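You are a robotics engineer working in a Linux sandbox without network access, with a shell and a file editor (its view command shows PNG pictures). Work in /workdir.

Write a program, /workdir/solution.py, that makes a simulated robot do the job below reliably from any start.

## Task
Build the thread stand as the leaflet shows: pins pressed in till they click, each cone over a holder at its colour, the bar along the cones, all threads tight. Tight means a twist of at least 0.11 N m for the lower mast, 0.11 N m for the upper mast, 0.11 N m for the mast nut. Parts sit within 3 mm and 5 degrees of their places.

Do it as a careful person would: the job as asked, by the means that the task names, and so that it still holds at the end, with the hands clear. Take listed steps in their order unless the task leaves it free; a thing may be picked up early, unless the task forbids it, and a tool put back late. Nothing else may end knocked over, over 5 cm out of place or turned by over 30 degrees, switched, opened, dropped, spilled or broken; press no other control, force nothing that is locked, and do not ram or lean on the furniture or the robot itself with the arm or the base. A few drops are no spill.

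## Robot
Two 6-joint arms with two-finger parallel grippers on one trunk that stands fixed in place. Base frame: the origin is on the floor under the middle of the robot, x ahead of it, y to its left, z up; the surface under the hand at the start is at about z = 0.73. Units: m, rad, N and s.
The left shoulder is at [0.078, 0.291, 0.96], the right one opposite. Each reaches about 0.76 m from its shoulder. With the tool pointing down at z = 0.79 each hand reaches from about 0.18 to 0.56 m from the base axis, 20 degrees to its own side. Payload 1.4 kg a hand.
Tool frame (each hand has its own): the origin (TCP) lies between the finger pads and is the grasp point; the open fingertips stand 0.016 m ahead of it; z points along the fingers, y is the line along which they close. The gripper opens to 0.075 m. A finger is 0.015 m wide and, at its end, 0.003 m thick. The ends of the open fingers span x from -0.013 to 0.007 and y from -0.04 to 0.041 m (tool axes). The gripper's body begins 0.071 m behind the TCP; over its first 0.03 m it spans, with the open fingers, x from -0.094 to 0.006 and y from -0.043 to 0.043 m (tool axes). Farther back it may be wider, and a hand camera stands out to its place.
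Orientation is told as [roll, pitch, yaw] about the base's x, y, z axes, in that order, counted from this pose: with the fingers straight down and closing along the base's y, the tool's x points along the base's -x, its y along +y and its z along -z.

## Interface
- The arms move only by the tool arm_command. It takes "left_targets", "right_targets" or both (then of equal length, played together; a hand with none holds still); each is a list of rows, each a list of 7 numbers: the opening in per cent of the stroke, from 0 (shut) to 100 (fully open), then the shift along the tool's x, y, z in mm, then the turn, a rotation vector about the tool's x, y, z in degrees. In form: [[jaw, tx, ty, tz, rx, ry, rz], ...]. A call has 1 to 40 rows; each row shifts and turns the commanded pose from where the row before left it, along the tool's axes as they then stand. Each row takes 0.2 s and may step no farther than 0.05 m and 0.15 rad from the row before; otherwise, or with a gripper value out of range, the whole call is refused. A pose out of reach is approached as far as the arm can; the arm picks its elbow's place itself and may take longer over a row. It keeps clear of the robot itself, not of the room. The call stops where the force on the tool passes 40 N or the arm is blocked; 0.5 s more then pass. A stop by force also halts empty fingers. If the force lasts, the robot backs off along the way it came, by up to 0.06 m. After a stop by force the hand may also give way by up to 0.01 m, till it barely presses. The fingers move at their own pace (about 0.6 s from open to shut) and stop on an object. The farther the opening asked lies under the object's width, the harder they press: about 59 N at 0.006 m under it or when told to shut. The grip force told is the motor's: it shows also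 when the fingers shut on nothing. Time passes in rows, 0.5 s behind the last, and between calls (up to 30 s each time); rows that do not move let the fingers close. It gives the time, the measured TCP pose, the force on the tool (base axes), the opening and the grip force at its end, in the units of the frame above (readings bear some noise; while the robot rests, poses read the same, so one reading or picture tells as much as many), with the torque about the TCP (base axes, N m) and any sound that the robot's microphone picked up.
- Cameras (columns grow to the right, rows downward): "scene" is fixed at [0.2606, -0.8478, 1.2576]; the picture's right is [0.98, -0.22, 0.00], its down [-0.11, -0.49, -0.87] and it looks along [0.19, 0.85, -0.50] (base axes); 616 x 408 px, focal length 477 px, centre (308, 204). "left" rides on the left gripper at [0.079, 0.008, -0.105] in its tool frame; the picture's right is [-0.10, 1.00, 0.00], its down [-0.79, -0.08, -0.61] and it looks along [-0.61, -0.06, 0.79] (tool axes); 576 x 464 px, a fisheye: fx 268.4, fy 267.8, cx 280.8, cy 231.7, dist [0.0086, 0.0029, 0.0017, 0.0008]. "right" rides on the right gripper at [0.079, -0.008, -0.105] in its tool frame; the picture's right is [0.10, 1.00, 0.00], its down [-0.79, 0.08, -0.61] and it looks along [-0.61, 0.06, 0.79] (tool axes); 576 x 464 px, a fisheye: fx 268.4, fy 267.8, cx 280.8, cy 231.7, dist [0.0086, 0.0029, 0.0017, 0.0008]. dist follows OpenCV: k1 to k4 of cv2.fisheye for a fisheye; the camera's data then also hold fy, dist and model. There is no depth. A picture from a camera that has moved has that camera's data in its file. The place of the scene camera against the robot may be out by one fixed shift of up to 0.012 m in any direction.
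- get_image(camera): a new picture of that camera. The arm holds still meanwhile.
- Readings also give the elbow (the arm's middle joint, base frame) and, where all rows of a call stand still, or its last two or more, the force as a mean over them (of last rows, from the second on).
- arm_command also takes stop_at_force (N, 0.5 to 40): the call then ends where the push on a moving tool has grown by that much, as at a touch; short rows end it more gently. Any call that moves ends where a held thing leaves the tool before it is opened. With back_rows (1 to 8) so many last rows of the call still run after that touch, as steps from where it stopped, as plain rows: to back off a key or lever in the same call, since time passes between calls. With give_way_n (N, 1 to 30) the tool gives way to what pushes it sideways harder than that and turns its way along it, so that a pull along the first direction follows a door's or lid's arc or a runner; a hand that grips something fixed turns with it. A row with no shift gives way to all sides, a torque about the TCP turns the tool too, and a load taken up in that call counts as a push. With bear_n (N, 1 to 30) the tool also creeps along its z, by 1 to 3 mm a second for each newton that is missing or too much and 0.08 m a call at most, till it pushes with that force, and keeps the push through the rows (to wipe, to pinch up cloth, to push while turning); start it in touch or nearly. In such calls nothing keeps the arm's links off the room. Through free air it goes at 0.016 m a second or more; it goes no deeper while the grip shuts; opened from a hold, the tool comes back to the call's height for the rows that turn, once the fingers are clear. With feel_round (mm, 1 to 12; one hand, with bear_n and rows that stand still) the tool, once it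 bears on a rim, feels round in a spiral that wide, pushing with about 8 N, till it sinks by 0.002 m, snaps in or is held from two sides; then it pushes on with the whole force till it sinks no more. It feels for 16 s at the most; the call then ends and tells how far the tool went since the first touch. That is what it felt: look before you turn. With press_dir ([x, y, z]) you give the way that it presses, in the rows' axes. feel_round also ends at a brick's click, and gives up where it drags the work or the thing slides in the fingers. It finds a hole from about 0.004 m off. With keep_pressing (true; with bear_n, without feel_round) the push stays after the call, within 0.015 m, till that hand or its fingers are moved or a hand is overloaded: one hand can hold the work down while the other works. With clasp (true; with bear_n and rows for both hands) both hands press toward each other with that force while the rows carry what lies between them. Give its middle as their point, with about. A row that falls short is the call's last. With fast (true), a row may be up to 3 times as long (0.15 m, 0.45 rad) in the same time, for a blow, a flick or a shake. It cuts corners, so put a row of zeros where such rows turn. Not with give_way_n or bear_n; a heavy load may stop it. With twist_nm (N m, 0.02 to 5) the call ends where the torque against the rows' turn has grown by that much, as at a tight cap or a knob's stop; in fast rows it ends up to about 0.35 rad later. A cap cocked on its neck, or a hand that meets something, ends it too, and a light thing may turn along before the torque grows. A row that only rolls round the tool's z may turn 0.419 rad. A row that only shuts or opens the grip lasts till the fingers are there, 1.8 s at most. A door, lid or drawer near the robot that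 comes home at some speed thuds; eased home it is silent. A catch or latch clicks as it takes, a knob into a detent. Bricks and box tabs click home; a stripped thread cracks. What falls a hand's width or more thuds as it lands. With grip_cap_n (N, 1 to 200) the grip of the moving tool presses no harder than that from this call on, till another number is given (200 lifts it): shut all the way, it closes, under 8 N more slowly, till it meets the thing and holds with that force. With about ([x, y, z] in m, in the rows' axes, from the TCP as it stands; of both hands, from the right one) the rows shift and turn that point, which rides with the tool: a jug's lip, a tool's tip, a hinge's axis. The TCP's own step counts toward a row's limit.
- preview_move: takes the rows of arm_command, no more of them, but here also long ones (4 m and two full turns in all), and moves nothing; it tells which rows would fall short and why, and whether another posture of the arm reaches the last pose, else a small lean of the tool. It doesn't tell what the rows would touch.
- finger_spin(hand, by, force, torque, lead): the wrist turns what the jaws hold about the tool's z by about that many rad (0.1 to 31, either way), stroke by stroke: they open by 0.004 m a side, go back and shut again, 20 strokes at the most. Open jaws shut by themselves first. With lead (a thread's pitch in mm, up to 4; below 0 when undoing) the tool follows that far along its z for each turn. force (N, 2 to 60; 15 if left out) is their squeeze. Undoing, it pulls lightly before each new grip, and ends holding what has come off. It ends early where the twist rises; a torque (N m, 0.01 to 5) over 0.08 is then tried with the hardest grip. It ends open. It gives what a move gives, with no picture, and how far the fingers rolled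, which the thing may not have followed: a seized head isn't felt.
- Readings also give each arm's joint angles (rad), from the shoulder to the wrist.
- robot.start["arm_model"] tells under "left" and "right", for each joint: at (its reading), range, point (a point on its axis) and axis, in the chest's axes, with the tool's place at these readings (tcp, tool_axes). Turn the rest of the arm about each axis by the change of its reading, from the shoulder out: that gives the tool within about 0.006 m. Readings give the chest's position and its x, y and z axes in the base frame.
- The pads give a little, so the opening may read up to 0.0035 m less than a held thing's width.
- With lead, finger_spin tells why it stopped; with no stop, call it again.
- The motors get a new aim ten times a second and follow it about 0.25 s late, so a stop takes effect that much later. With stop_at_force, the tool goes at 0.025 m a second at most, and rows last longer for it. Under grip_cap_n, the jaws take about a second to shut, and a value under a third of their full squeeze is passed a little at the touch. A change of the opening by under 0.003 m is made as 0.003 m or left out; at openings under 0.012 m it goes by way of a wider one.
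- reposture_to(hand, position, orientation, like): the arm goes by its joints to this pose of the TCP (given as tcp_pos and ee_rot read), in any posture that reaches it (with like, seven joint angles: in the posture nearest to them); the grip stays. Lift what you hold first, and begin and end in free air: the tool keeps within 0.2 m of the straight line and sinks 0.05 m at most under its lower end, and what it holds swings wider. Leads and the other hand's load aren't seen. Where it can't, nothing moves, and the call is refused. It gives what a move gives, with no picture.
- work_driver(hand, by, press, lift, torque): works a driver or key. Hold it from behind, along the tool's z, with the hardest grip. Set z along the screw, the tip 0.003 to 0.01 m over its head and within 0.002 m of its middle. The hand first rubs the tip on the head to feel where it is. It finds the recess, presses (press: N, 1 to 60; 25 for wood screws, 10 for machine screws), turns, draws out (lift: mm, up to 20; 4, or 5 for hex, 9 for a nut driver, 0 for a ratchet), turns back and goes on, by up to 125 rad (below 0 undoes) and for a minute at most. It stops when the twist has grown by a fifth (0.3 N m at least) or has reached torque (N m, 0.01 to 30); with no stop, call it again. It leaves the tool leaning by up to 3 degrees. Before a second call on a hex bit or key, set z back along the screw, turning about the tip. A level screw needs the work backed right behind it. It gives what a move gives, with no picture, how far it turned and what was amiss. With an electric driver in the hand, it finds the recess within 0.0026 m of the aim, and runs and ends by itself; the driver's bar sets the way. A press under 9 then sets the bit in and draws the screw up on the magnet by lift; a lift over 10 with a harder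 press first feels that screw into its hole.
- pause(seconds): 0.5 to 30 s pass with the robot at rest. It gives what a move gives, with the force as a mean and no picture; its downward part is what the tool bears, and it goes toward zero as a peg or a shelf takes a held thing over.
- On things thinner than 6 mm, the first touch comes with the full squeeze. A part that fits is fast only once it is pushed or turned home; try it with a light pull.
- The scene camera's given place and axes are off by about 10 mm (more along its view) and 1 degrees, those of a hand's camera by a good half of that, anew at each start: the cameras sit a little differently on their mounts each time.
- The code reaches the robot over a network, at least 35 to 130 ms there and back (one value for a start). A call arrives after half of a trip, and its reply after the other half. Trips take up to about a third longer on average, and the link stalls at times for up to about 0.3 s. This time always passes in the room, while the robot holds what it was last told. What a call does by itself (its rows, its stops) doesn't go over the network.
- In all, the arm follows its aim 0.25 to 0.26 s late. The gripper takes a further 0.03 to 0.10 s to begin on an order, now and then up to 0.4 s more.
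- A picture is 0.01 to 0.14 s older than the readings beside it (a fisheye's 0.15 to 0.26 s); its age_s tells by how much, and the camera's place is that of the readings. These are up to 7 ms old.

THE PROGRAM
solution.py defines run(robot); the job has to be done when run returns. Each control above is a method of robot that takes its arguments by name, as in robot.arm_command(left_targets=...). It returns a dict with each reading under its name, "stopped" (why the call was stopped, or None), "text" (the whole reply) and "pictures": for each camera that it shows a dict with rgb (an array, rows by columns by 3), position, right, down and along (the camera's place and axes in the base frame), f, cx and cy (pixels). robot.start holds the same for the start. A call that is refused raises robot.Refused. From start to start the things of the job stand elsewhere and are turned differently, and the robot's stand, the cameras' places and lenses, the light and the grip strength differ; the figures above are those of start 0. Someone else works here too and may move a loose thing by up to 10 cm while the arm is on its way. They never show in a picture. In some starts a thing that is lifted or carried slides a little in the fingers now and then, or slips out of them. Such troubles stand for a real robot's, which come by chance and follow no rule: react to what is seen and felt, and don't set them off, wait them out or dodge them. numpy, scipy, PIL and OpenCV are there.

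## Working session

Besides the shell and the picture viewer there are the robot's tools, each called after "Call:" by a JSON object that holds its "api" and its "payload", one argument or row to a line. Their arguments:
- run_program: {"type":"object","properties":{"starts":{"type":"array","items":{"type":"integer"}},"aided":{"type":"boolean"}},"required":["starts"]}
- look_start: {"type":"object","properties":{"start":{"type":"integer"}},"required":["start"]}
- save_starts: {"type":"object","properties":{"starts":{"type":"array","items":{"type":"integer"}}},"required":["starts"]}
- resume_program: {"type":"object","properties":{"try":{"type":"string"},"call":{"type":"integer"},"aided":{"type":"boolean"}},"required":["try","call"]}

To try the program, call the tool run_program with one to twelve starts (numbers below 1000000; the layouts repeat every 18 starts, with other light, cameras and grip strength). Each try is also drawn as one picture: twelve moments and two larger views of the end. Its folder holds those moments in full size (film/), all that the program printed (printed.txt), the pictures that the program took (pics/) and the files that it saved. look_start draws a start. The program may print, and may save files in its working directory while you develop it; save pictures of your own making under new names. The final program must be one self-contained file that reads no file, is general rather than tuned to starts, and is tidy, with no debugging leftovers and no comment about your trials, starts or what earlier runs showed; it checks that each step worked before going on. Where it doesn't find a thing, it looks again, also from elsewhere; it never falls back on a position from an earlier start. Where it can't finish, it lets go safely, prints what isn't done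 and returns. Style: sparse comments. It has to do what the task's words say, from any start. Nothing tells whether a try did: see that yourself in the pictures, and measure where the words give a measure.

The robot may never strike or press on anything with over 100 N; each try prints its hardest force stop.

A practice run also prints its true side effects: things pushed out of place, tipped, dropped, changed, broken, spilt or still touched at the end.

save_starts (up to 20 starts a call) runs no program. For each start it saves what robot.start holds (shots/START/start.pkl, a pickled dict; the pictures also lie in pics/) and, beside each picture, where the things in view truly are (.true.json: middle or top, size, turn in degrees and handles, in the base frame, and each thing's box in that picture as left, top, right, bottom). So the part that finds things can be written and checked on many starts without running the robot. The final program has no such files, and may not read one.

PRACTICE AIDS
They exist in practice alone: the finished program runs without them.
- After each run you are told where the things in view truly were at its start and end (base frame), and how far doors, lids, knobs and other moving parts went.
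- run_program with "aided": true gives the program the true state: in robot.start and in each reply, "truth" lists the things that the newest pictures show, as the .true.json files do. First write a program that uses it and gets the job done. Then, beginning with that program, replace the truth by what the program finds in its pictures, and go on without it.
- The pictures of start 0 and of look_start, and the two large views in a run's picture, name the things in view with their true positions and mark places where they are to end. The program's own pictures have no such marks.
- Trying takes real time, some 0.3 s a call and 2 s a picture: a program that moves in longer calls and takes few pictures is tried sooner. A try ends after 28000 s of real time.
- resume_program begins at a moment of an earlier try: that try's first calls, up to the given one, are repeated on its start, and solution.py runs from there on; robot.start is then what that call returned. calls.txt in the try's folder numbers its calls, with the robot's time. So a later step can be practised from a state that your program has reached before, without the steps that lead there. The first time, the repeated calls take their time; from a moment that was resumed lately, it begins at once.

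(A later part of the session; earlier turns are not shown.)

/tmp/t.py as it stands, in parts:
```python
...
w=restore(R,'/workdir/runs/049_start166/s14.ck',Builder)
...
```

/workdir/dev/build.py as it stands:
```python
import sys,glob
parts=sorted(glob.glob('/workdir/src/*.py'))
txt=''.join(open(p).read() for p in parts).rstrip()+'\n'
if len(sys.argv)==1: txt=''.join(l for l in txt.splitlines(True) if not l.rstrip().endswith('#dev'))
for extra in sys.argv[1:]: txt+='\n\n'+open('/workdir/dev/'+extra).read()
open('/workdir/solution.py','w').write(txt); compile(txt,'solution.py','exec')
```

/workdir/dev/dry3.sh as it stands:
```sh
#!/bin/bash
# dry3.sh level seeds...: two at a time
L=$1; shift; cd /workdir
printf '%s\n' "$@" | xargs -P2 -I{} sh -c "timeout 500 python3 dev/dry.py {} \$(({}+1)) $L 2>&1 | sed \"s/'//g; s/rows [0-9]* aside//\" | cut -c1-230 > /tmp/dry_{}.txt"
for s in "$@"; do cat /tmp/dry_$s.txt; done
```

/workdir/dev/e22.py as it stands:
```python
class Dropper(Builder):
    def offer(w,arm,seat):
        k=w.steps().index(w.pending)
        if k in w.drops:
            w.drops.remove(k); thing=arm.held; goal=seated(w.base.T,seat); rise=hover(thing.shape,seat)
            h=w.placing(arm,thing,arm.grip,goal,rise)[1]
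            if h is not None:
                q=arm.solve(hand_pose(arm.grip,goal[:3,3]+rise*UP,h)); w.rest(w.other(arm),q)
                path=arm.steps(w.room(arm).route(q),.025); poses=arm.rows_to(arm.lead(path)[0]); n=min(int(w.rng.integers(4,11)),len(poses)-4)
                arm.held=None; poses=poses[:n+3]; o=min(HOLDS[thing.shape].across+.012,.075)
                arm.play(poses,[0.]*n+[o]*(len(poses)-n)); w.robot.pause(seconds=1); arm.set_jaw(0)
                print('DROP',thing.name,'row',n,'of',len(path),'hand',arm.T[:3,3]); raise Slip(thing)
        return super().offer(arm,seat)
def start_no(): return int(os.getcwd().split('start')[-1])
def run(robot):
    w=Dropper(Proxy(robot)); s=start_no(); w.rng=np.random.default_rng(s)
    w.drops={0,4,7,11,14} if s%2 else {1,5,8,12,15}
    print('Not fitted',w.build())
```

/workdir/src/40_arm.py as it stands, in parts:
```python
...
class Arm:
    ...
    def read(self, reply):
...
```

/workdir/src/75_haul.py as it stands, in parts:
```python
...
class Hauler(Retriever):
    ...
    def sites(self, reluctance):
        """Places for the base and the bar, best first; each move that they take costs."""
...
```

View /tmp/a.png

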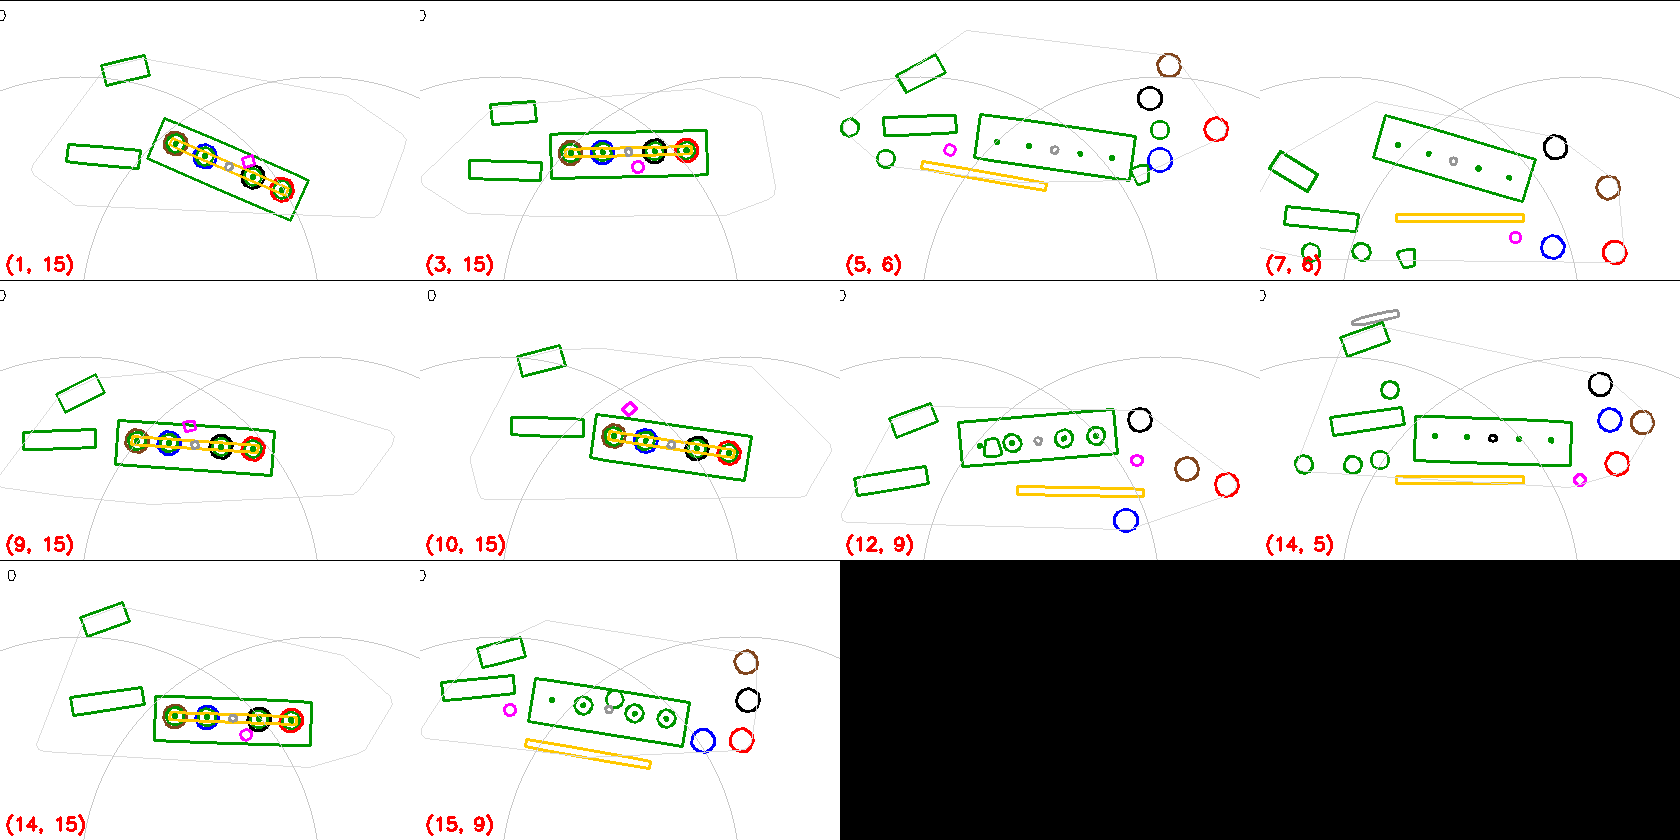

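```bash
cd /workdir && tail -12 /tmp/d1.txt | cut -c1-120; pgrep -f fall.py | wc -l; for r in 037_start129 037_start131 048_start160; do grep -n -B4 -A1 "left the tool" runs/$r/log.txt | cut -c1-260; echo; done; grep -A3 "slipped" runs/048_start160/out.txt | cut -c1-250
```

```text
      TOUCH -5 set_jaw<pass_over<take_up<tidy<persist
3 15 0 FAIL 42s ['DROP st nut on inv'] 
      s15: the mast nut can't be taken from where it lies @take_up<bring<mount<persist
5 6 0 FAIL 38s ['DROP holder'] 
      s6: the cone holder can't be taken from where it lies @take_up<bring<mount<persist
7 6 0 FAIL 87s ['DROP holder'] 
      s6: the cone holder can't be taken from where it lies @take_up<bring<mount<persist
7 10 0 ok 10s ['cone', 'DROP d cone', 'cone'] 
      s10: the right hand has no free way @go<rest<visit<grasp 
      s10: the left hand has no free way @go<visit<offer<offer
8 6 0 FAIL 27s ['DROP holder on inv'] 
      s6: the cone holder can't be taken from where it lies @take_up<bring<mount<persist
2
474-#474 arm_command {'left_targets': 9} 
475-#475 arm_command {'left_targets': 4} 
476-#476 arm_command {'left_targets': 4} 
477-#477 arm_command {'left_targets': 7} 
478:#478 arm_command {'left_targets': 30} stopped in row 7 (left hand): the held thing left the tool; the commanded pose is now the measured one
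479-#479 pause {'seconds': 0.5} 

709-#709 arm_command {'right_targets': 4} 
710-#710 arm_command {'right_targets': 2} 
711-#711 arm_command {'right_targets': 4} 
712-#712 arm_command {'right_targets': 7} 
713:#713 arm_command {'right_targets': 21} heard: thud | stopped in row 10 (right hand): the held thing left the tool; the commanded pose is now the measured one
714-#714 pause {'seconds': 0.5} 

68-#68 arm_command {'left_targets': 5} 
69-#69 arm_command {'left_targets': 4} 
70-#70 arm_command {'left_targets': 2} 
71-#71 arm_command {'left_targets': 4} 
72:#72 arm_command {'left_targets': 7} stopped in row 6 (left hand): the held thing left the tool; the commanded pose is now the measured one
73-#73 pause {'seconds': 0.5} 

Trouble: the thread guide bar slipped out of the fingers.
   at play:1035 < follow:1102 < slide:1119 < pick:1814 < draw_in:2278 < persist:2622 # 73
   truth []
checkpoint t74 call 74 real 131 cpu 30
```

```bash
cd /workdir && pkill -f fall.py; python3 - <<'E'
s=open('/workdir/dev/e22.py').read()
s=s.replace("int(w.rng.integers(4,11))","int(w.rng.integers(0,11))")
s=s.replace("w.drops={0,4,7,11,14} if s%2 else {1,5,8,12,15}","r=w.rng.integers; w.drops={int(r(0,2)),int(r(2,4)),int(r(4,6)),int(r(6,10)),int(r(10,14)),int(r(14,16))}")
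open('/workdir/dev/e22.py','w').write(s)
E
python3 dev/build.py aid.py e22.py
```

```text
(no output)
```

Call:
{"api": "run_program", "payload": {
  "starts": [172,173,174,175,176,177,178,184],
  "aided": true
}}

```text
start 172: the program ran to its end; ended at 2983 s after 1408 calls; force stops 0; side effects: none; picture: runs/050_start172/film.png
truly, at the start (base frame, m): cone stand base middle [0.611, -0.138, 0.749], turned -97.0 degrees; cone holder middle [0.401, 0.356, 0.748], turned 136.0 degrees; brown thread cone middle [0.428, -0.504, 0.785], turned 141.0 degrees; cone holder middle [0.319, 0.336, 0.748], turned 33.0 degrees; blue thread cone middle [0.332, -0.325, 0.785], turned -4.0 degrees; cone holder middle [0.339, 0.228, 0.748], turned -112.0 degrees; black thread cone middle [0.434, -0.318, 0.785], turned -62.0 degrees; cone holder middle [0.336, -0.027, 0.748], turned 138.0 degrees; red thread cone middle [0.331, -0.45, 0.785], turned -30.0 degrees; thread guide bar middle [0.439, -0.083, 0.736], turned -91.0 degrees; spool pin middle [0.484, 0.247, 0.776], turned -2.0 degrees; spool pin middle [0.483, 0.203, 0.776], turned -2.0 degrees; spool pin middle [0.482, 0.159, 0.776], turned -2.0 degrees; spool pin middle [0.48, 0.115, 0.776], turned -2.0 degrees; lower mast middle [0.64, 0.226, 0.807], turned 14.0 degrees; upper mast middle [0.655, 0.168, 0.804], turned 14.0 degrees
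truly, at the end (base frame, m): cone stand base middle [0.446, -0.134, 0.749], turned -91.0 degrees; brown thread cone middle [0.456, 0.012, 0.804], turned -152.0 degrees; blue thread cone middle [0.453, -0.069, 0.804], turned 38.0 degrees; black thread cone middle [0.451, -0.199, 0.804], turned 15.0 degrees; red thread cone middle [0.45, -0.279, 0.804], turned 33.0 degrees; thread guide bar middle [0.452, -0.135, 0.963], turned -92.0 degrees; lower mast middle [0.453, -0.134, 0.818], turned -26.0 degrees; upper mast middle [0.453, -0.134, 0.925], turned 10.0 degrees; mast nut middle [0.453, -0.134, 0.98], turned -142.0 degrees; pin block middle [0.501, 0.15, 0.744], turned -90.0 degrees; peg board middle [0.642, 0.201, 0.744], turned -74.0 degrees
Trouble: the spool pin slipped out of the fingers.
Trouble: the spool pin slipped out of the fingers.
Trouble: the upper mast slipped out of the fingers.
Trouble: the upper mast can't be taken from where it lies.
Trouble: the cone holder slipped out of the fingers.
Trouble: the brown thread cone slipped out of the fingers.
Trouble: the blue thread cone isn't where it was.
Trouble: the mast nut slipped out of the fingers.
Trouble: the mast nut isn't in sight.
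Trouble: the mast nut isn't in sight.
Trouble: the mast nut isn't in sight.
Not fitted []

start 173: the program ran to its end; ended at 2797 s after 1348 calls; force stops 0; side effects: none; picture: runs/050_start173/film.png
truly, at the start (base frame, m): cone stand base middle [0.653, -0.156, 0.749], turned 97.0 degrees; cone holder middle [0.476, 0.373, 0.748], turned 99.0 degrees; brown thread cone middle [0.587, -0.513, 0.785], turned -13.0 degrees; cone holder middle [0.371, 0.23, 0.748], turned -66.0 degrees; blue thread cone middle [0.385, -0.272, 0.785], turned -179.0 degrees; cone holder middle [0.346, 0.129, 0.748], turned -4.0 degrees; black thread cone middle [0.437, -0.36, 0.785], turned -130.0 degrees; cone holder middle [0.479, 0.043, 0.748], turned -180.0 degrees; red thread cone middle [0.426, -0.501, 0.785], turned 125.0 degrees; thread guide bar middle [0.541, -0.091, 0.736], turned -93.0 degrees; spool pin middle [0.451, 0.278, 0.776], turned 35.0 degrees; spool pin middle [0.476, 0.241, 0.776], turned 35.0 degrees; spool pin middle [0.501, 0.205, 0.776], turned 35.0 degrees; spool pin middle [0.527, 0.169, 0.776], turned 35.0 degrees; lower mast middle [0.703, 0.264, 0.807], turned 5.0 degrees; upper mast middle [0.709, 0.204, 0.804], turned 5.0 degrees
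truly, at the end (base frame, m): cone stand base middle [0.459, -0.07, 0.749], turned 93.0 degrees; brown thread cone middle [0.46, -0.215, 0.804], turned 37.0 degrees; blue thread cone middle [0.456, -0.134, 0.804], turned -101.0 degrees; black thread cone middle [0.449, -0.004, 0.804], turned -62.0 degrees; red thread cone middle [0.444, 0.076, 0.804], turned -166.0 degrees; thread guide bar middle [0.452, -0.071, 0.963], turned -87.0 degrees; lower mast middle [0.453, -0.07, 0.818], turned -32.0 degrees; upper mast middle [0.453, -0.07, 0.925], turned -27.0 degrees; mast nut middle [0.453, -0.07, 0.98], turned 9.0 degrees; pin block middle [0.484, 0.224, 0.744], turned -56.0 degrees
Trouble: the cone holder isn't where it was.
Trouble: the spool pin slipped out of the fingers.
Trouble: the spool pin slipped out of the fingers.
Trouble: the fingers missed the spool pin.
Trouble: the upper mast slipped out of the fingers.
Trouble: the upper mast isn't in sight.
Trouble: the upper mast isn't in sight.
Trouble: the cone holder slipped out of the fingers.
Trouble: the red thread cone has been moved.
Trouble: the black thread cone slipped out of the fingers.
Trouble: the thread guide bar slipped out of the fingers.
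Not fitted []

start 174: the program ran to its end; ended at 2162 s after 1053 calls; force stops 0; side effects: none; picture: runs/050_start174/film.png
truly, at the start (base frame, m): cone stand base middle [0.455, 0.005, 0.749], turned 95.0 degrees; cone holder middle [0.261, 0.479, 0.748], turned 17.0 degrees; brown thread cone middle [0.378, -0.368, 0.785], turned 78.0 degrees; cone holder middle [0.262, 0.305, 0.748], turned 122.0 degrees; blue thread cone middle [0.248, -0.215, 0.785], turned 0.0 degrees; cone holder middle [0.258, 0.226, 0.748], turned 122.0 degrees; black thread cone middle [0.5, -0.25, 0.785], turned 138.0 degrees; cone holder middle [0.302, 0.135, 0.748], turned -122.0 degrees; red thread cone middle [0.338, -0.467, 0.785], turned 128.0 degrees; thread guide bar middle [0.321, -0.101, 0.736], turned -91.0 degrees; spool pin middle [0.337, 0.437, 0.776], turned 9.0 degrees; spool pin middle [0.344, 0.394, 0.776], turned 9.0 degrees; spool pin middle [0.351, 0.35, 0.776], turned 9.0 degrees; spool pin middle [0.358, 0.307, 0.776], turned 9.0 degrees; lower mast middle [0.489, 0.345, 0.807], turned 20.0 degrees; upper mast middle [0.51, 0.289, 0.804], turned 20.0 degrees
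truly, at the end (base frame, m): cone stand base middle [0.455, 0.006, 0.749], turned 95.0 degrees; brown thread cone middle [0.459, -0.141, 0.804], turned 127.0 degrees; blue thread cone middle [0.454, -0.058, 0.804], turned -9.0 degrees; black thread cone middle [0.442, 0.07, 0.804], turned -140.0 degrees; red thread cone middle [0.436, 0.149, 0.804], turned -149.0 degrees; thread guide bar middle [0.448, 0.006, 0.963], turned -85.0 degrees; lower mast middle [0.448, 0.005, 0.818], turned 23.0 degrees; upper mast middle [0.448, 0.005, 0.925], turned 149.0 degrees; mast nut middle [0.284, 0.065, 0.741], turned -131.0 degrees; pin block middle [0.344, 0.371, 0.744], turned -81.0 degrees; peg board middle [0.498, 0.317, 0.744], turned -71.0 degrees
Trouble: the spool pin slipped out of the fingers.
Trouble: the spool pin slipped out of the fingers.
Trouble: the left hand doesn't get to the spool pin.
Trouble: the lower mast slipped out of the fingers.
Trouble: the upper mast isn't where it was.
Trouble: the cone holder slipped out of the fingers.
Trouble: the black thread cone slipped out of the fingers.
Trouble: the mast nut slipped out of the fingers.
Trouble: the base isn't in sight.
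Trouble: the base isn't in sight.
Trouble: the base isn't in sight.
Trouble: the base isn't in sight.
Trouble: the base isn't in sight.
Giving up: trying again didn't help.
Not fitted ['mast nut']

start 175: the program ran to its end; ended at 2484 s after 1228 calls; force stops 0; side effects: none; picture: runs/050_start175/film.png
truly, at the start (base frame, m): cone stand base middle [0.531, -0.088, 0.749], turned -93.0 degrees; cone holder middle [0.334, 0.346, 0.748], turned 78.0 degrees; brown thread cone middle [0.61, -0.383, 0.785], turned 88.0 degrees; cone holder middle [0.334, 0.22, 0.748], turned -81.0 degrees; blue thread cone middle [0.371, -0.382, 0.785], turned 87.0 degrees; cone holder middle [0.323, 0.086, 0.748], turned -41.0 degrees; black thread cone middle [0.485, -0.386, 0.785], turned -76.0 degrees; cone holder middle [0.333, -0.004, 0.748], turned 147.0 degrees; red thread cone middle [0.456, -0.562, 0.785], turned -8.0 degrees; thread guide bar middle [0.413, -0.153, 0.736], turned -98.0 degrees; spool pin middle [0.435, 0.284, 0.776], turned 12.0 degrees; spool pin middle [0.444, 0.241, 0.776], turned 12.0 degrees; spool pin middle [0.453, 0.198, 0.776], turned 12.0 degrees; spool pin middle [0.462, 0.155, 0.776], turned 12.0 degrees; lower mast middle [0.635, 0.267, 0.807], turned 2.0 degrees; upper mast middle [0.638, 0.207, 0.804], turned 2.0 degrees
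truly, at the end (base frame, m): cone stand base middle [0.447, -0.093, 0.749], turned -91.0 degrees; brown thread cone middle [0.458, 0.053, 0.804], turned 154.0 degrees; blue thread cone middle [0.455, -0.027, 0.804], turned 154.0 degrees; black thread cone middle [0.45, -0.159, 0.804], turned -1.0 degrees; red thread cone middle [0.449, -0.238, 0.804], turned 57.0 degrees; thread guide bar middle [0.453, -0.093, 0.963], turned -92.0 degrees; lower mast middle [0.454, -0.093, 0.818], turned -125.0 degrees; upper mast middle [0.454, -0.093, 0.925], turned -28.0 degrees; mast nut middle [0.454, -0.093, 0.98], turned 142.0 degrees; pin block middle [0.443, 0.218, 0.744], turned -79.0 degrees; peg board middle [0.628, 0.241, 0.744], turned -86.0 degrees
Trouble: the spool pin slipped out of the fingers.
Trouble: the spool pin slipped out of the fingers.
Trouble: the lower mast slipped out of the fingers.
Trouble: the lower mast slipped out of the fingers.
Trouble: the upper mast isn't where it was.
Trouble: the cone holder slipped out of the fingers.
Trouble: the black thread cone slipped out of the fingers.
Trouble: the red thread cone has been moved.
Trouble: the thread guide bar slipped out of the fingers.
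Not fitted []

start 176: the program ran to its end; ended at 2043 s after 1033 calls; force stops 0; side effects: none; picture: runs/050_start176/film.png
truly, at the start (base frame, m): cone stand base middle [0.569, -0.099, 0.749], turned -94.0 degrees; cone holder middle [0.389, 0.39, 0.748], turned -67.0 degrees; brown thread cone middle [0.493, -0.456, 0.785], turned -121.0 degrees; cone holder middle [0.387, 0.268, 0.748], turned -116.0 degrees; blue thread cone middle [0.354, -0.266, 0.785], turned 84.0 degrees; cone holder middle [0.374, 0.168, 0.748], turned -144.0 degrees; black thread cone middle [0.589, -0.351, 0.785], turned -88.0 degrees; cone holder middle [0.449, 0.065, 0.748], turned 116.0 degrees; red thread cone middle [0.391, -0.393, 0.785], turned -104.0 degrees; thread guide bar middle [0.43, -0.182, 0.736], turned -84.0 degrees; spool pin middle [0.487, 0.296, 0.776], turned 9.0 degrees; spool pin middle [0.494, 0.253, 0.776], turned 9.0 degrees; spool pin middle [0.5, 0.209, 0.776], turned 9.0 degrees; spool pin middle [0.507, 0.166, 0.776], turned 9.0 degrees; lower mast middle [0.691, 0.266, 0.807], turned 19.0 degrees; upper mast middle [0.711, 0.209, 0.804], turned 19.0 degrees
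truly, at the end (base frame, m): cone stand base middle [0.448, -0.074, 0.749], turned -87.0 degrees; brown thread cone middle [0.447, 0.072, 0.804], turned -57.0 degrees; blue thread cone middle [0.451, -0.01, 0.804], turned 144.0 degrees; black thread cone middle [0.457, -0.137, 0.804], turned 20.0 degrees; red thread cone middle [0.463, -0.217, 0.804], turned -46.0 degrees; thread guide bar middle [0.454, -0.073, 0.963], turned -87.0 degrees; lower mast middle [0.454, -0.073, 0.818], turned -19.0 degrees; upper mast middle [0.454, -0.073, 0.925], turned -117.0 degrees; mast nut middle [0.67, -0.213, 0.741], turned -19.0 degrees; pin block middle [0.493, 0.23, 0.744], turned -81.0 degrees
Trouble: the spool pin slipped out of the fingers.
Trouble: the spool pin slipped out of the fingers.
Trouble: the upper mast slipped out of the fingers.
Trouble: the cone holder slipped out of the fingers.
Trouble: the black thread cone slipped out of the fingers.
Trouble: the mast nut slipped out of the fingers.
Trouble: the mast nut can't be taken from where it lies.
Trouble: the mast nut can't be taken from where it lies.
Trouble: the mast nut can't be taken from where it lies.
Trouble: the mast nut can't be taken from where it lies.
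Trouble: the mast nut can't be taken from where it lies.
Giving up: trying again didn't help.
Not fitted ['mast nut']

start 177: the program ran to its end; ended at 3539 s after 1830 calls; force stops 0; side effects: none; picture: runs/050_start177/film.png
truly, at the start (base frame, m): cone stand base middle [0.618, 0.011, 0.749], turned -101.0 degrees; cone holder middle [0.421, 0.48, 0.748], turned -137.0 degrees; brown thread cone middle [0.594, -0.316, 0.785], turned 132.0 degrees; cone holder middle [0.408, 0.37, 0.748], turned -68.0 degrees; blue thread cone middle [0.398, -0.208, 0.785], turned -123.0 degrees; cone holder middle [0.414, 0.295, 0.748], turned -164.0 degrees; black thread cone middle [0.499, -0.32, 0.785], turned -76.0 degrees; cone holder middle [0.374, 0.094, 0.748], turned -92.0 degrees; red thread cone middle [0.399, -0.304, 0.785], turned 98.0 degrees; thread guide bar middle [0.437, 0.051, 0.736], turned -96.0 degrees; spool pin middle [0.523, 0.42, 0.776], turned 5.0 degrees; spool pin middle [0.527, 0.377, 0.776], turned 5.0 degrees; spool pin middle [0.532, 0.333, 0.776], turned 5.0 degrees; spool pin middle [0.536, 0.289, 0.776], turned 5.0 degrees; lower mast middle [0.611, 0.326, 0.807], turned 14.0 degrees; upper mast middle [0.626, 0.267, 0.804], turned 14.0 degrees
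truly, at the end (base frame, m): cone stand base middle [0.465, 0.006, 0.749], turned -105.0 degrees; brown thread cone middle [0.509, 0.146, 0.804], turned 171.0 degrees; blue thread cone middle [0.489, 0.067, 0.804], turned 166.0 degrees; black thread cone middle [0.454, -0.059, 0.804], turned -27.0 degrees; red thread cone middle [0.433, -0.136, 0.804], turned 123.0 degrees; thread guide bar middle [0.471, 0.004, 0.963], turned -104.0 degrees; lower mast middle [0.472, 0.004, 0.818], turned -57.0 degrees; upper mast middle [0.472, 0.004, 0.925], turned -17.0 degrees; mast nut middle [0.472, 0.004, 0.98], turned 95.0 degrees; pin block middle [0.524, 0.316, 0.744], turned -88.0 degrees; peg board middle [0.611, 0.297, 0.744], turned -77.0 degrees
Trouble: the spool pin slipped out of the fingers.
Trouble: the spool pin slipped out of the fingers.
Trouble: the lower mast slipped out of the fingers.
Trouble: the lower mast doesn't find its place.
Trouble: the lower mast doesn't find its place.
Trouble: the lower mast doesn't find its place.
Trouble: the lower mast slipped out of the fingers.
Trouble: the cone holder slipped out of the fingers.
Trouble: the brown thread cone slipped out of the fingers.
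Trouble: the blue thread cone slipped out of the fingers.
Trouble: the mast nut slipped out of the fingers.
Not fitted []

start 178: the program ran to its end; ended at 1846 s after 945 calls; force stops 0; side effects: none; picture: runs/050_start178/film.png
truly, at the start (base frame, m): cone stand base middle [0.517, 0.079, 0.749], turned 86.0 degrees; cone holder middle [0.354, 0.397, 0.748], turned 9.0 degrees; brown thread cone middle [0.512, -0.383, 0.785], turned -161.0 degrees; cone holder middle [0.251, 0.375, 0.748], turned 55.0 degrees; blue thread cone middle [0.271, -0.137, 0.785], turned 173.0 degrees; cone holder middle [0.314, 0.298, 0.748], turned -64.0 degrees; black thread cone middle [0.339, -0.233, 0.785], turned -37.0 degrees; cone holder middle [0.301, 0.203, 0.748], turned 84.0 degrees; red thread cone middle [0.361, -0.329, 0.785], turned -157.0 degrees; thread guide bar middle [0.389, 0.091, 0.736], turned -88.0 degrees; spool pin middle [0.435, 0.485, 0.776], turned 2.0 degrees; spool pin middle [0.437, 0.441, 0.776], turned 2.0 degrees; spool pin middle [0.439, 0.397, 0.776], turned 2.0 degrees; spool pin middle [0.441, 0.353, 0.776], turned 2.0 degrees; lower mast middle [0.585, 0.433, 0.807], turned 8.0 degrees; upper mast middle [0.593, 0.374, 0.804], turned 8.0 degrees
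truly, at the end (base frame, m): cone stand base middle [0.459, 0.03, 0.749], turned 86.0 degrees; brown thread cone middle [0.442, -0.114, 0.804], turned -123.0 degrees; blue thread cone middle [0.447, -0.035, 0.804], turned 168.0 degrees; black thread cone middle [0.457, 0.097, 0.804], turned -32.0 degrees; red thread cone middle [0.461, 0.175, 0.804], turned -73.0 degrees; thread guide bar middle [0.331, -0.039, 0.739], turned -69.0 degrees; lower mast middle [0.453, 0.03, 0.818], turned -3.0 degrees; upper mast middle [0.453, 0.03, 0.925], turned -31.0 degrees; mast nut middle [0.326, 0.071, 0.741], turned -110.0 degrees; pin block middle [0.435, 0.419, 0.744], turned -88.0 degrees; peg board middle [0.58, 0.401, 0.744], turned -82.0 degrees
Trouble: the spool pin slipped out of the fingers.
Trouble: the spool pin slipped out of the fingers.
Trouble: the lower mast slipped out of the fingers.
Trouble: the cone holder slipped out of the fingers.
Trouble: the red thread cone slipped out of the fingers.
Trouble: the thread guide bar slipped out of the fingers.
Trouble: the base isn't in sight.
Trouble: the base isn't in sight.
Trouble: the base isn't in sight.
Trouble: the base isn't in sight.
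Trouble: the base isn't in sight.
Giving up: trying again didn't help.
Not fitted ['thread guide bar', 'mast nut']

start 184: the program ran to its end; ended at 2605 s after 1259 calls; force stops 0; side effects: none; picture: runs/050_start184/film.png
truly, at the start (base frame, m): cone stand base middle [0.636, -0.1, 0.749], turned 73.0 degrees; cone holder middle [0.472, 0.358, 0.748], turned -87.0 degrees; brown thread cone middle [0.67, -0.438, 0.785], turned 124.0 degrees; cone holder middle [0.396, 0.235, 0.748], turned -87.0 degrees; blue thread cone middle [0.398, -0.308, 0.785], turned 36.0 degrees; cone holder middle [0.394, 0.062, 0.748], turned 10.0 degrees; black thread cone middle [0.54, -0.393, 0.785], turned -98.0 degrees; cone holder middle [0.379, -0.142, 0.748], turned 155.0 degrees; red thread cone middle [0.381, -0.417, 0.785], turned -107.0 degrees; thread guide bar middle [0.482, -0.136, 0.736], turned -85.0 degrees; spool pin middle [0.475, 0.221, 0.776], turned 4.0 degrees; spool pin middle [0.478, 0.177, 0.776], turned 4.0 degrees; spool pin middle [0.481, 0.133, 0.776], turned 4.0 degrees; spool pin middle [0.483, 0.089, 0.776], turned 4.0 degrees; lower mast middle [0.641, 0.284, 0.807], turned 16.0 degrees; upper mast middle [0.658, 0.226, 0.804], turned 16.0 degrees
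truly, at the end (base frame, m): cone stand base middle [0.451, -0.156, 0.749], turned 76.0 degrees; brown thread cone middle [0.408, -0.295, 0.804], turned 154.0 degrees; blue thread cone middle [0.43, -0.215, 0.804], turned 81.0 degrees; black thread cone middle [0.46, -0.091, 0.804], turned -59.0 degrees; red thread cone middle [0.481, -0.016, 0.804], turned -52.0 degrees; thread guide bar middle [0.445, -0.155, 0.963], turned -104.0 degrees; lower mast middle [0.445, -0.154, 0.818], turned -27.0 degrees; upper mast middle [0.445, -0.154, 0.925], turned -24.0 degrees; mast nut middle [0.445, -0.154, 0.98], turned 37.0 degrees; pin block middle [0.464, 0.148, 0.744], turned -88.0 degrees; peg board middle [0.641, 0.256, 0.744], turned -74.0 degrees
Trouble: the spool pin slipped out of the fingers.
Trouble: the spool pin slipped out of the fingers.
Trouble: the fingers missed the spool pin.
Trouble: the spool pin slipped out of the fingers.
Trouble: the lower mast slipped out of the fingers.
Trouble: the cone holder slipped out of the fingers.
Trouble: the black thread cone slipped out of the fingers.
Trouble: the mast nut slipped out of the fingers.
Not fitted []
```

```bash
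cd /workdir; wc -l src/*.py; ls dev; python3 dev/rep.py 050 | head -150
```

```text
   175 src/10_geometry.py
   275 src/20_shapes.py
   224 src/30_vision.py
   180 src/35_finding.py
   307 src/40_arm.py
    95 src/50_plan.py
   371 src/60_job.py
   328 src/70_handle.py
   218 src/72_fallen.py
   148 src/75_haul.py
   396 src/80_build.py
  2717 total
aid.py
all.pk
bench.py
build.py
crop.py
dry.py
dry2.sh
dry3.sh
e1.py
e10.py
e11.py
e12.py
e13.py
e14.py
e15.py
e16.py
e17.py
e18.py
e19.py
e2.py
e20.py
e21.py
e22.py
e23.py
e24.py
e3.py
e4.py
e5.py
e6.py
e7.py
e8.py
e9.py
ed.py
exp1.py
exp2.py
exp3.py
fall.py
fall2.sh
held.py
kin.py
kin2.py
lagp.py
lay.py
layouts.pk
lg.sh
lib0.py
mont.py
off.py
pics.py
rep.py
res.py
res.sh
show.py
src_bak1
stray.py
t1.py
t10.py
t11.py
t12.py
t13.py
t14.py
t15.py
t16.py
t17.py
t18.py
t19.py
t2.py
t20.py
t21.py
t22.py
t23.py
t24.py
t25.py
t26.py
t27.py
t3.py
t30.py
t31.py
t32.py
t33.py
t34.py
t35.py
t36.py
t37.py
t38.py
t39.py
t4.py
t40.py
t41.py
t42.py
t43.py
t44.py
t45.py
t46.py
t47.py
t5.py
t6.py
t7.py
t8.py
t9.py
vis.py
050_start172 pecks {'s4': 2, 's14': 2, 's15': 3} aside 4 stops s4:3.01 s4:3.03 s5:3.01 s5:3.02 s15:6.07 s15:6.08 press
   low 890:sight-cone.09
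    s0 Trouble: the spool pin slipped out of the fingers.
    s2 Trouble: the spool pin slipped out of the fingers.
    s2 missing ['spool pin']
    s2 missing ['spool pin']
    s5 Trouble: the upper mast slipped out of the fingers.
    s5 missing ['upper mast']
    s5 missing ['upper mast']
    s5 missing ['upper mast']
    s5 Trouble: the upper mast can't be taken from where it lies.
    s5 missing ['upper mast']
    s5 missing ['upper mast']
    s9 Trouble: the cone holder slipped out of the fingers.
    s10 Trouble: the brown thread cone slipped out of the fingers.
    s10 missing ['brown thread cone']
050_start173 pecks {'s1': 2, 's4': 2, 's14': 4} aside 6 stops s4:3.02 s4:3.03 s5:3.01 s5:3.02 s15:6.08 s15:6.09 press
   low 93:sight-holder.28 114:sight-holder.30 120:held-holder.21
    bearings Trouble: the cone holder isn't where it was.
    s0 # 250 heard: snap | stopped in row 4 (left hand): the arm was blocked; the commanded pose is now the measured one
    s1 Trouble: the spool pin slipped out of the fingers.
    s1 missing ['spool pin']
    s1 missing ['spool pin']
    s2 Trouble: the spool pin slipped out of the fingers.
    s2 missing ['spool pin']
    s2 missing ['spool pin']
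    s2 Trouble: the fingers missed the spool pin.
    s2 missing ['spool pin']
    s5 # 568 heard: thud
    s5 Trouble: the upper mast slipped out of the fingers.
    s5 missing ['upper mast']
    s5 missing ['upper mast']
050_start174 pecks {'s4': 2, 's14': 2} aside 2 stops s4:3.05 s4:3.09 s5:3.04 s5:3.06 press
   low 336:held-pin.29 339:again-pin.29 480:sight-mast.15
    s0 Trouble: the spool pin slipped out of the fingers.
    s0 missing ['spool pin']
    s0 missing ['spool pin']
    s3 Trouble: the spool pin slipped out of the fingers.
    s3 missing ['spool pin']
    s3 missing ['spool pin']
    s3 Trouble: the left hand doesn't get to the spool pin.
    s3 missing ['spool pin']
    s4 # 361 heard: thud
    s4 Trouble: the lower mast slipped out of the fingers.
    s4 missing ['lower mast']
    s4 missing ['lower mast']
    s5 Trouble: the upper mast isn't where it was.
    s5 missing ['upper mast']
050_start175 pecks {'s0': 4, 's2': 2, 's5': 2, 's15': 2} aside 1 stops s4:3.03 s4:3.05 s5:3.07 s5:3.08 s15:6.08 s15:6.09 press
   low 551:sight-mast.24 572:sight-mast.24
    s1 Trouble: the spool pin slipped out of the fingers.
    s3 Trouble: the spool pin slipped out of the fingers.
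    s3 missing ['spool pin']
    s3 missing ['spool pin']
    s4 # 378 heard: thud
    s4 Trouble: the lower mast slipped out of the fingers.
    s4 missing ['lower mast']
    s4 missing ['lower mast']
    s4 # 428 stopped in row 5 (left hand): the held thing left the tool; the commanded pose is now the measured one
    s4 Trouble: the lower mast slipped out of the fingers.
    s4 missing ['lower mast']
    s4 missing ['lower mast']
    s5 Trouble: the upper mast isn't where it was.
    s8 Trouble: the cone holder slipped out of the fingers.
050_start176 pecks {'s3': 3, 's4': 2, 's14': 2} aside 3 stops s4:3.01 s4:3.02 s5:3.02 s5:3.03 press
    s0 Trouble: the spool pin slipped out of the fingers.
    s0 missing ['spool pin']
    s0 missing ['spool pin']
    s0 # 262 stopped in row 4 (left hand): the arm was blocked; the commanded pose is now the measured one
    s0 # 263 heard: snap | stopped in row 4 (left hand): the arm was blocked; the commanded pose is now the measured one
    s3 Trouble: the spool pin slipped out of the fingers.
    s3 missing ['spool pin']
    s3 missing ['spool pin']
    s5 Trouble: the upper mast slipped out of the fingers.
    s5 missing ['upper mast']
    s5 missing ['upper mast']
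    s6 # 601 heard: thud
    s6 Trouble: the cone holder slipped out of the fingers.
    s12 Trouble: the black thread cone slipped out of the fingers.
050_start177 pecks {'s0': 2, 's2': 2, 's4': 45, 's15': 2} aside 5 stops s4:3.00 s4:3.01 s5:3.02 s5:3.05 s15:6.05 s15:6.06 s16:6.07 s16:6.09 press
    s1 Trouble: the spool pin slipped out of the fingers.
    s2 Trouble: the spool pin slipped out of the fingers.
    s2 missing ['spool pin']
    s2 missing ['spool pin']
    s4 # 410 heard: thud
    s4 Trouble: the lower mast slipped out of the fingers.
    s4 missing ['lower mast']
    s4 missing ['lower mast']
    s4 Trouble: the lower mast doesn't find its place.
    s4 missing ['cone holder']
    s4 Trouble: the lower mast doesn't find its place.
    s4 missing ['cone holder']
    s4 Trouble: the lower mast doesn't find its place.
    s4 # 1038 heard: thud
050_start178 pecks {} aside 0 stops s4:3.01 s4:3.02 s5:3.02 s5:3.03 press
   low 822:held-cone.18
    s1 Trouble: the spool pin slipped out of the fingers.
    s1 missing ['spool pin']
    s1 missing ['spool pin']
    s3 Trouble: the spool pin slipped out of the fingers.
    s3 missing ['spool pin']
    s3 missing ['spool pin']
    s4 Trouble: the lower mast slipped out of the fingers.
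    s4 missing ['lower mast']
    s4 missing ['lower mast']
    s6 Trouble: the cone holder slipped out of the fingers.
    s10 # 656 heard: thud
    s10 Trouble: the red thread cone slipped out of the fingers.
    s10 missing ['red thread cone']
    s10 missing ['red thread cone']
050_start184 pecks {'s4': 2} aside 6 stops s4:3.00 s4:3.02 s5:3.03 s5:3.05 s15:6.06 s15:6.07 press s0:16 s0:18
    s0 Trouble: the spool pin slipped out of the fingers.
    s0 missing ['spool pin']
    s0 missing ['spool pin']
    s0 # 300 stopped in row 6 (right hand): the held thing left the tool; the commanded pose is now the measured one
    s0 Trouble: the spool pin slipped out of the fingers.
    s0 missing ['spool pin']
    s0 missing ['spool pin']
    s0 Trouble: the fingers missed the spool pin.
    s0 missing ['spool pin']
    s0 # 410 stopped in row 4 (left hand): the arm was blocked; the commanded pose is now the measured one
    s0 # 411 stopped in row 4 (left hand): the arm was blocked; the commanded pose is now the measured one
    s0 # 412 stopped in row 7 (left hand): the arm was blocked; the commanded pose is now the measured one
    s0 # 413 stopped in row 7 (left hand): the arm was blocked; the commanded pose is now the measured one
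    s0 # 414 heard: snap | stopped in row 7 (left hand): the arm was blocked; the commanded pose is now the measured one
```

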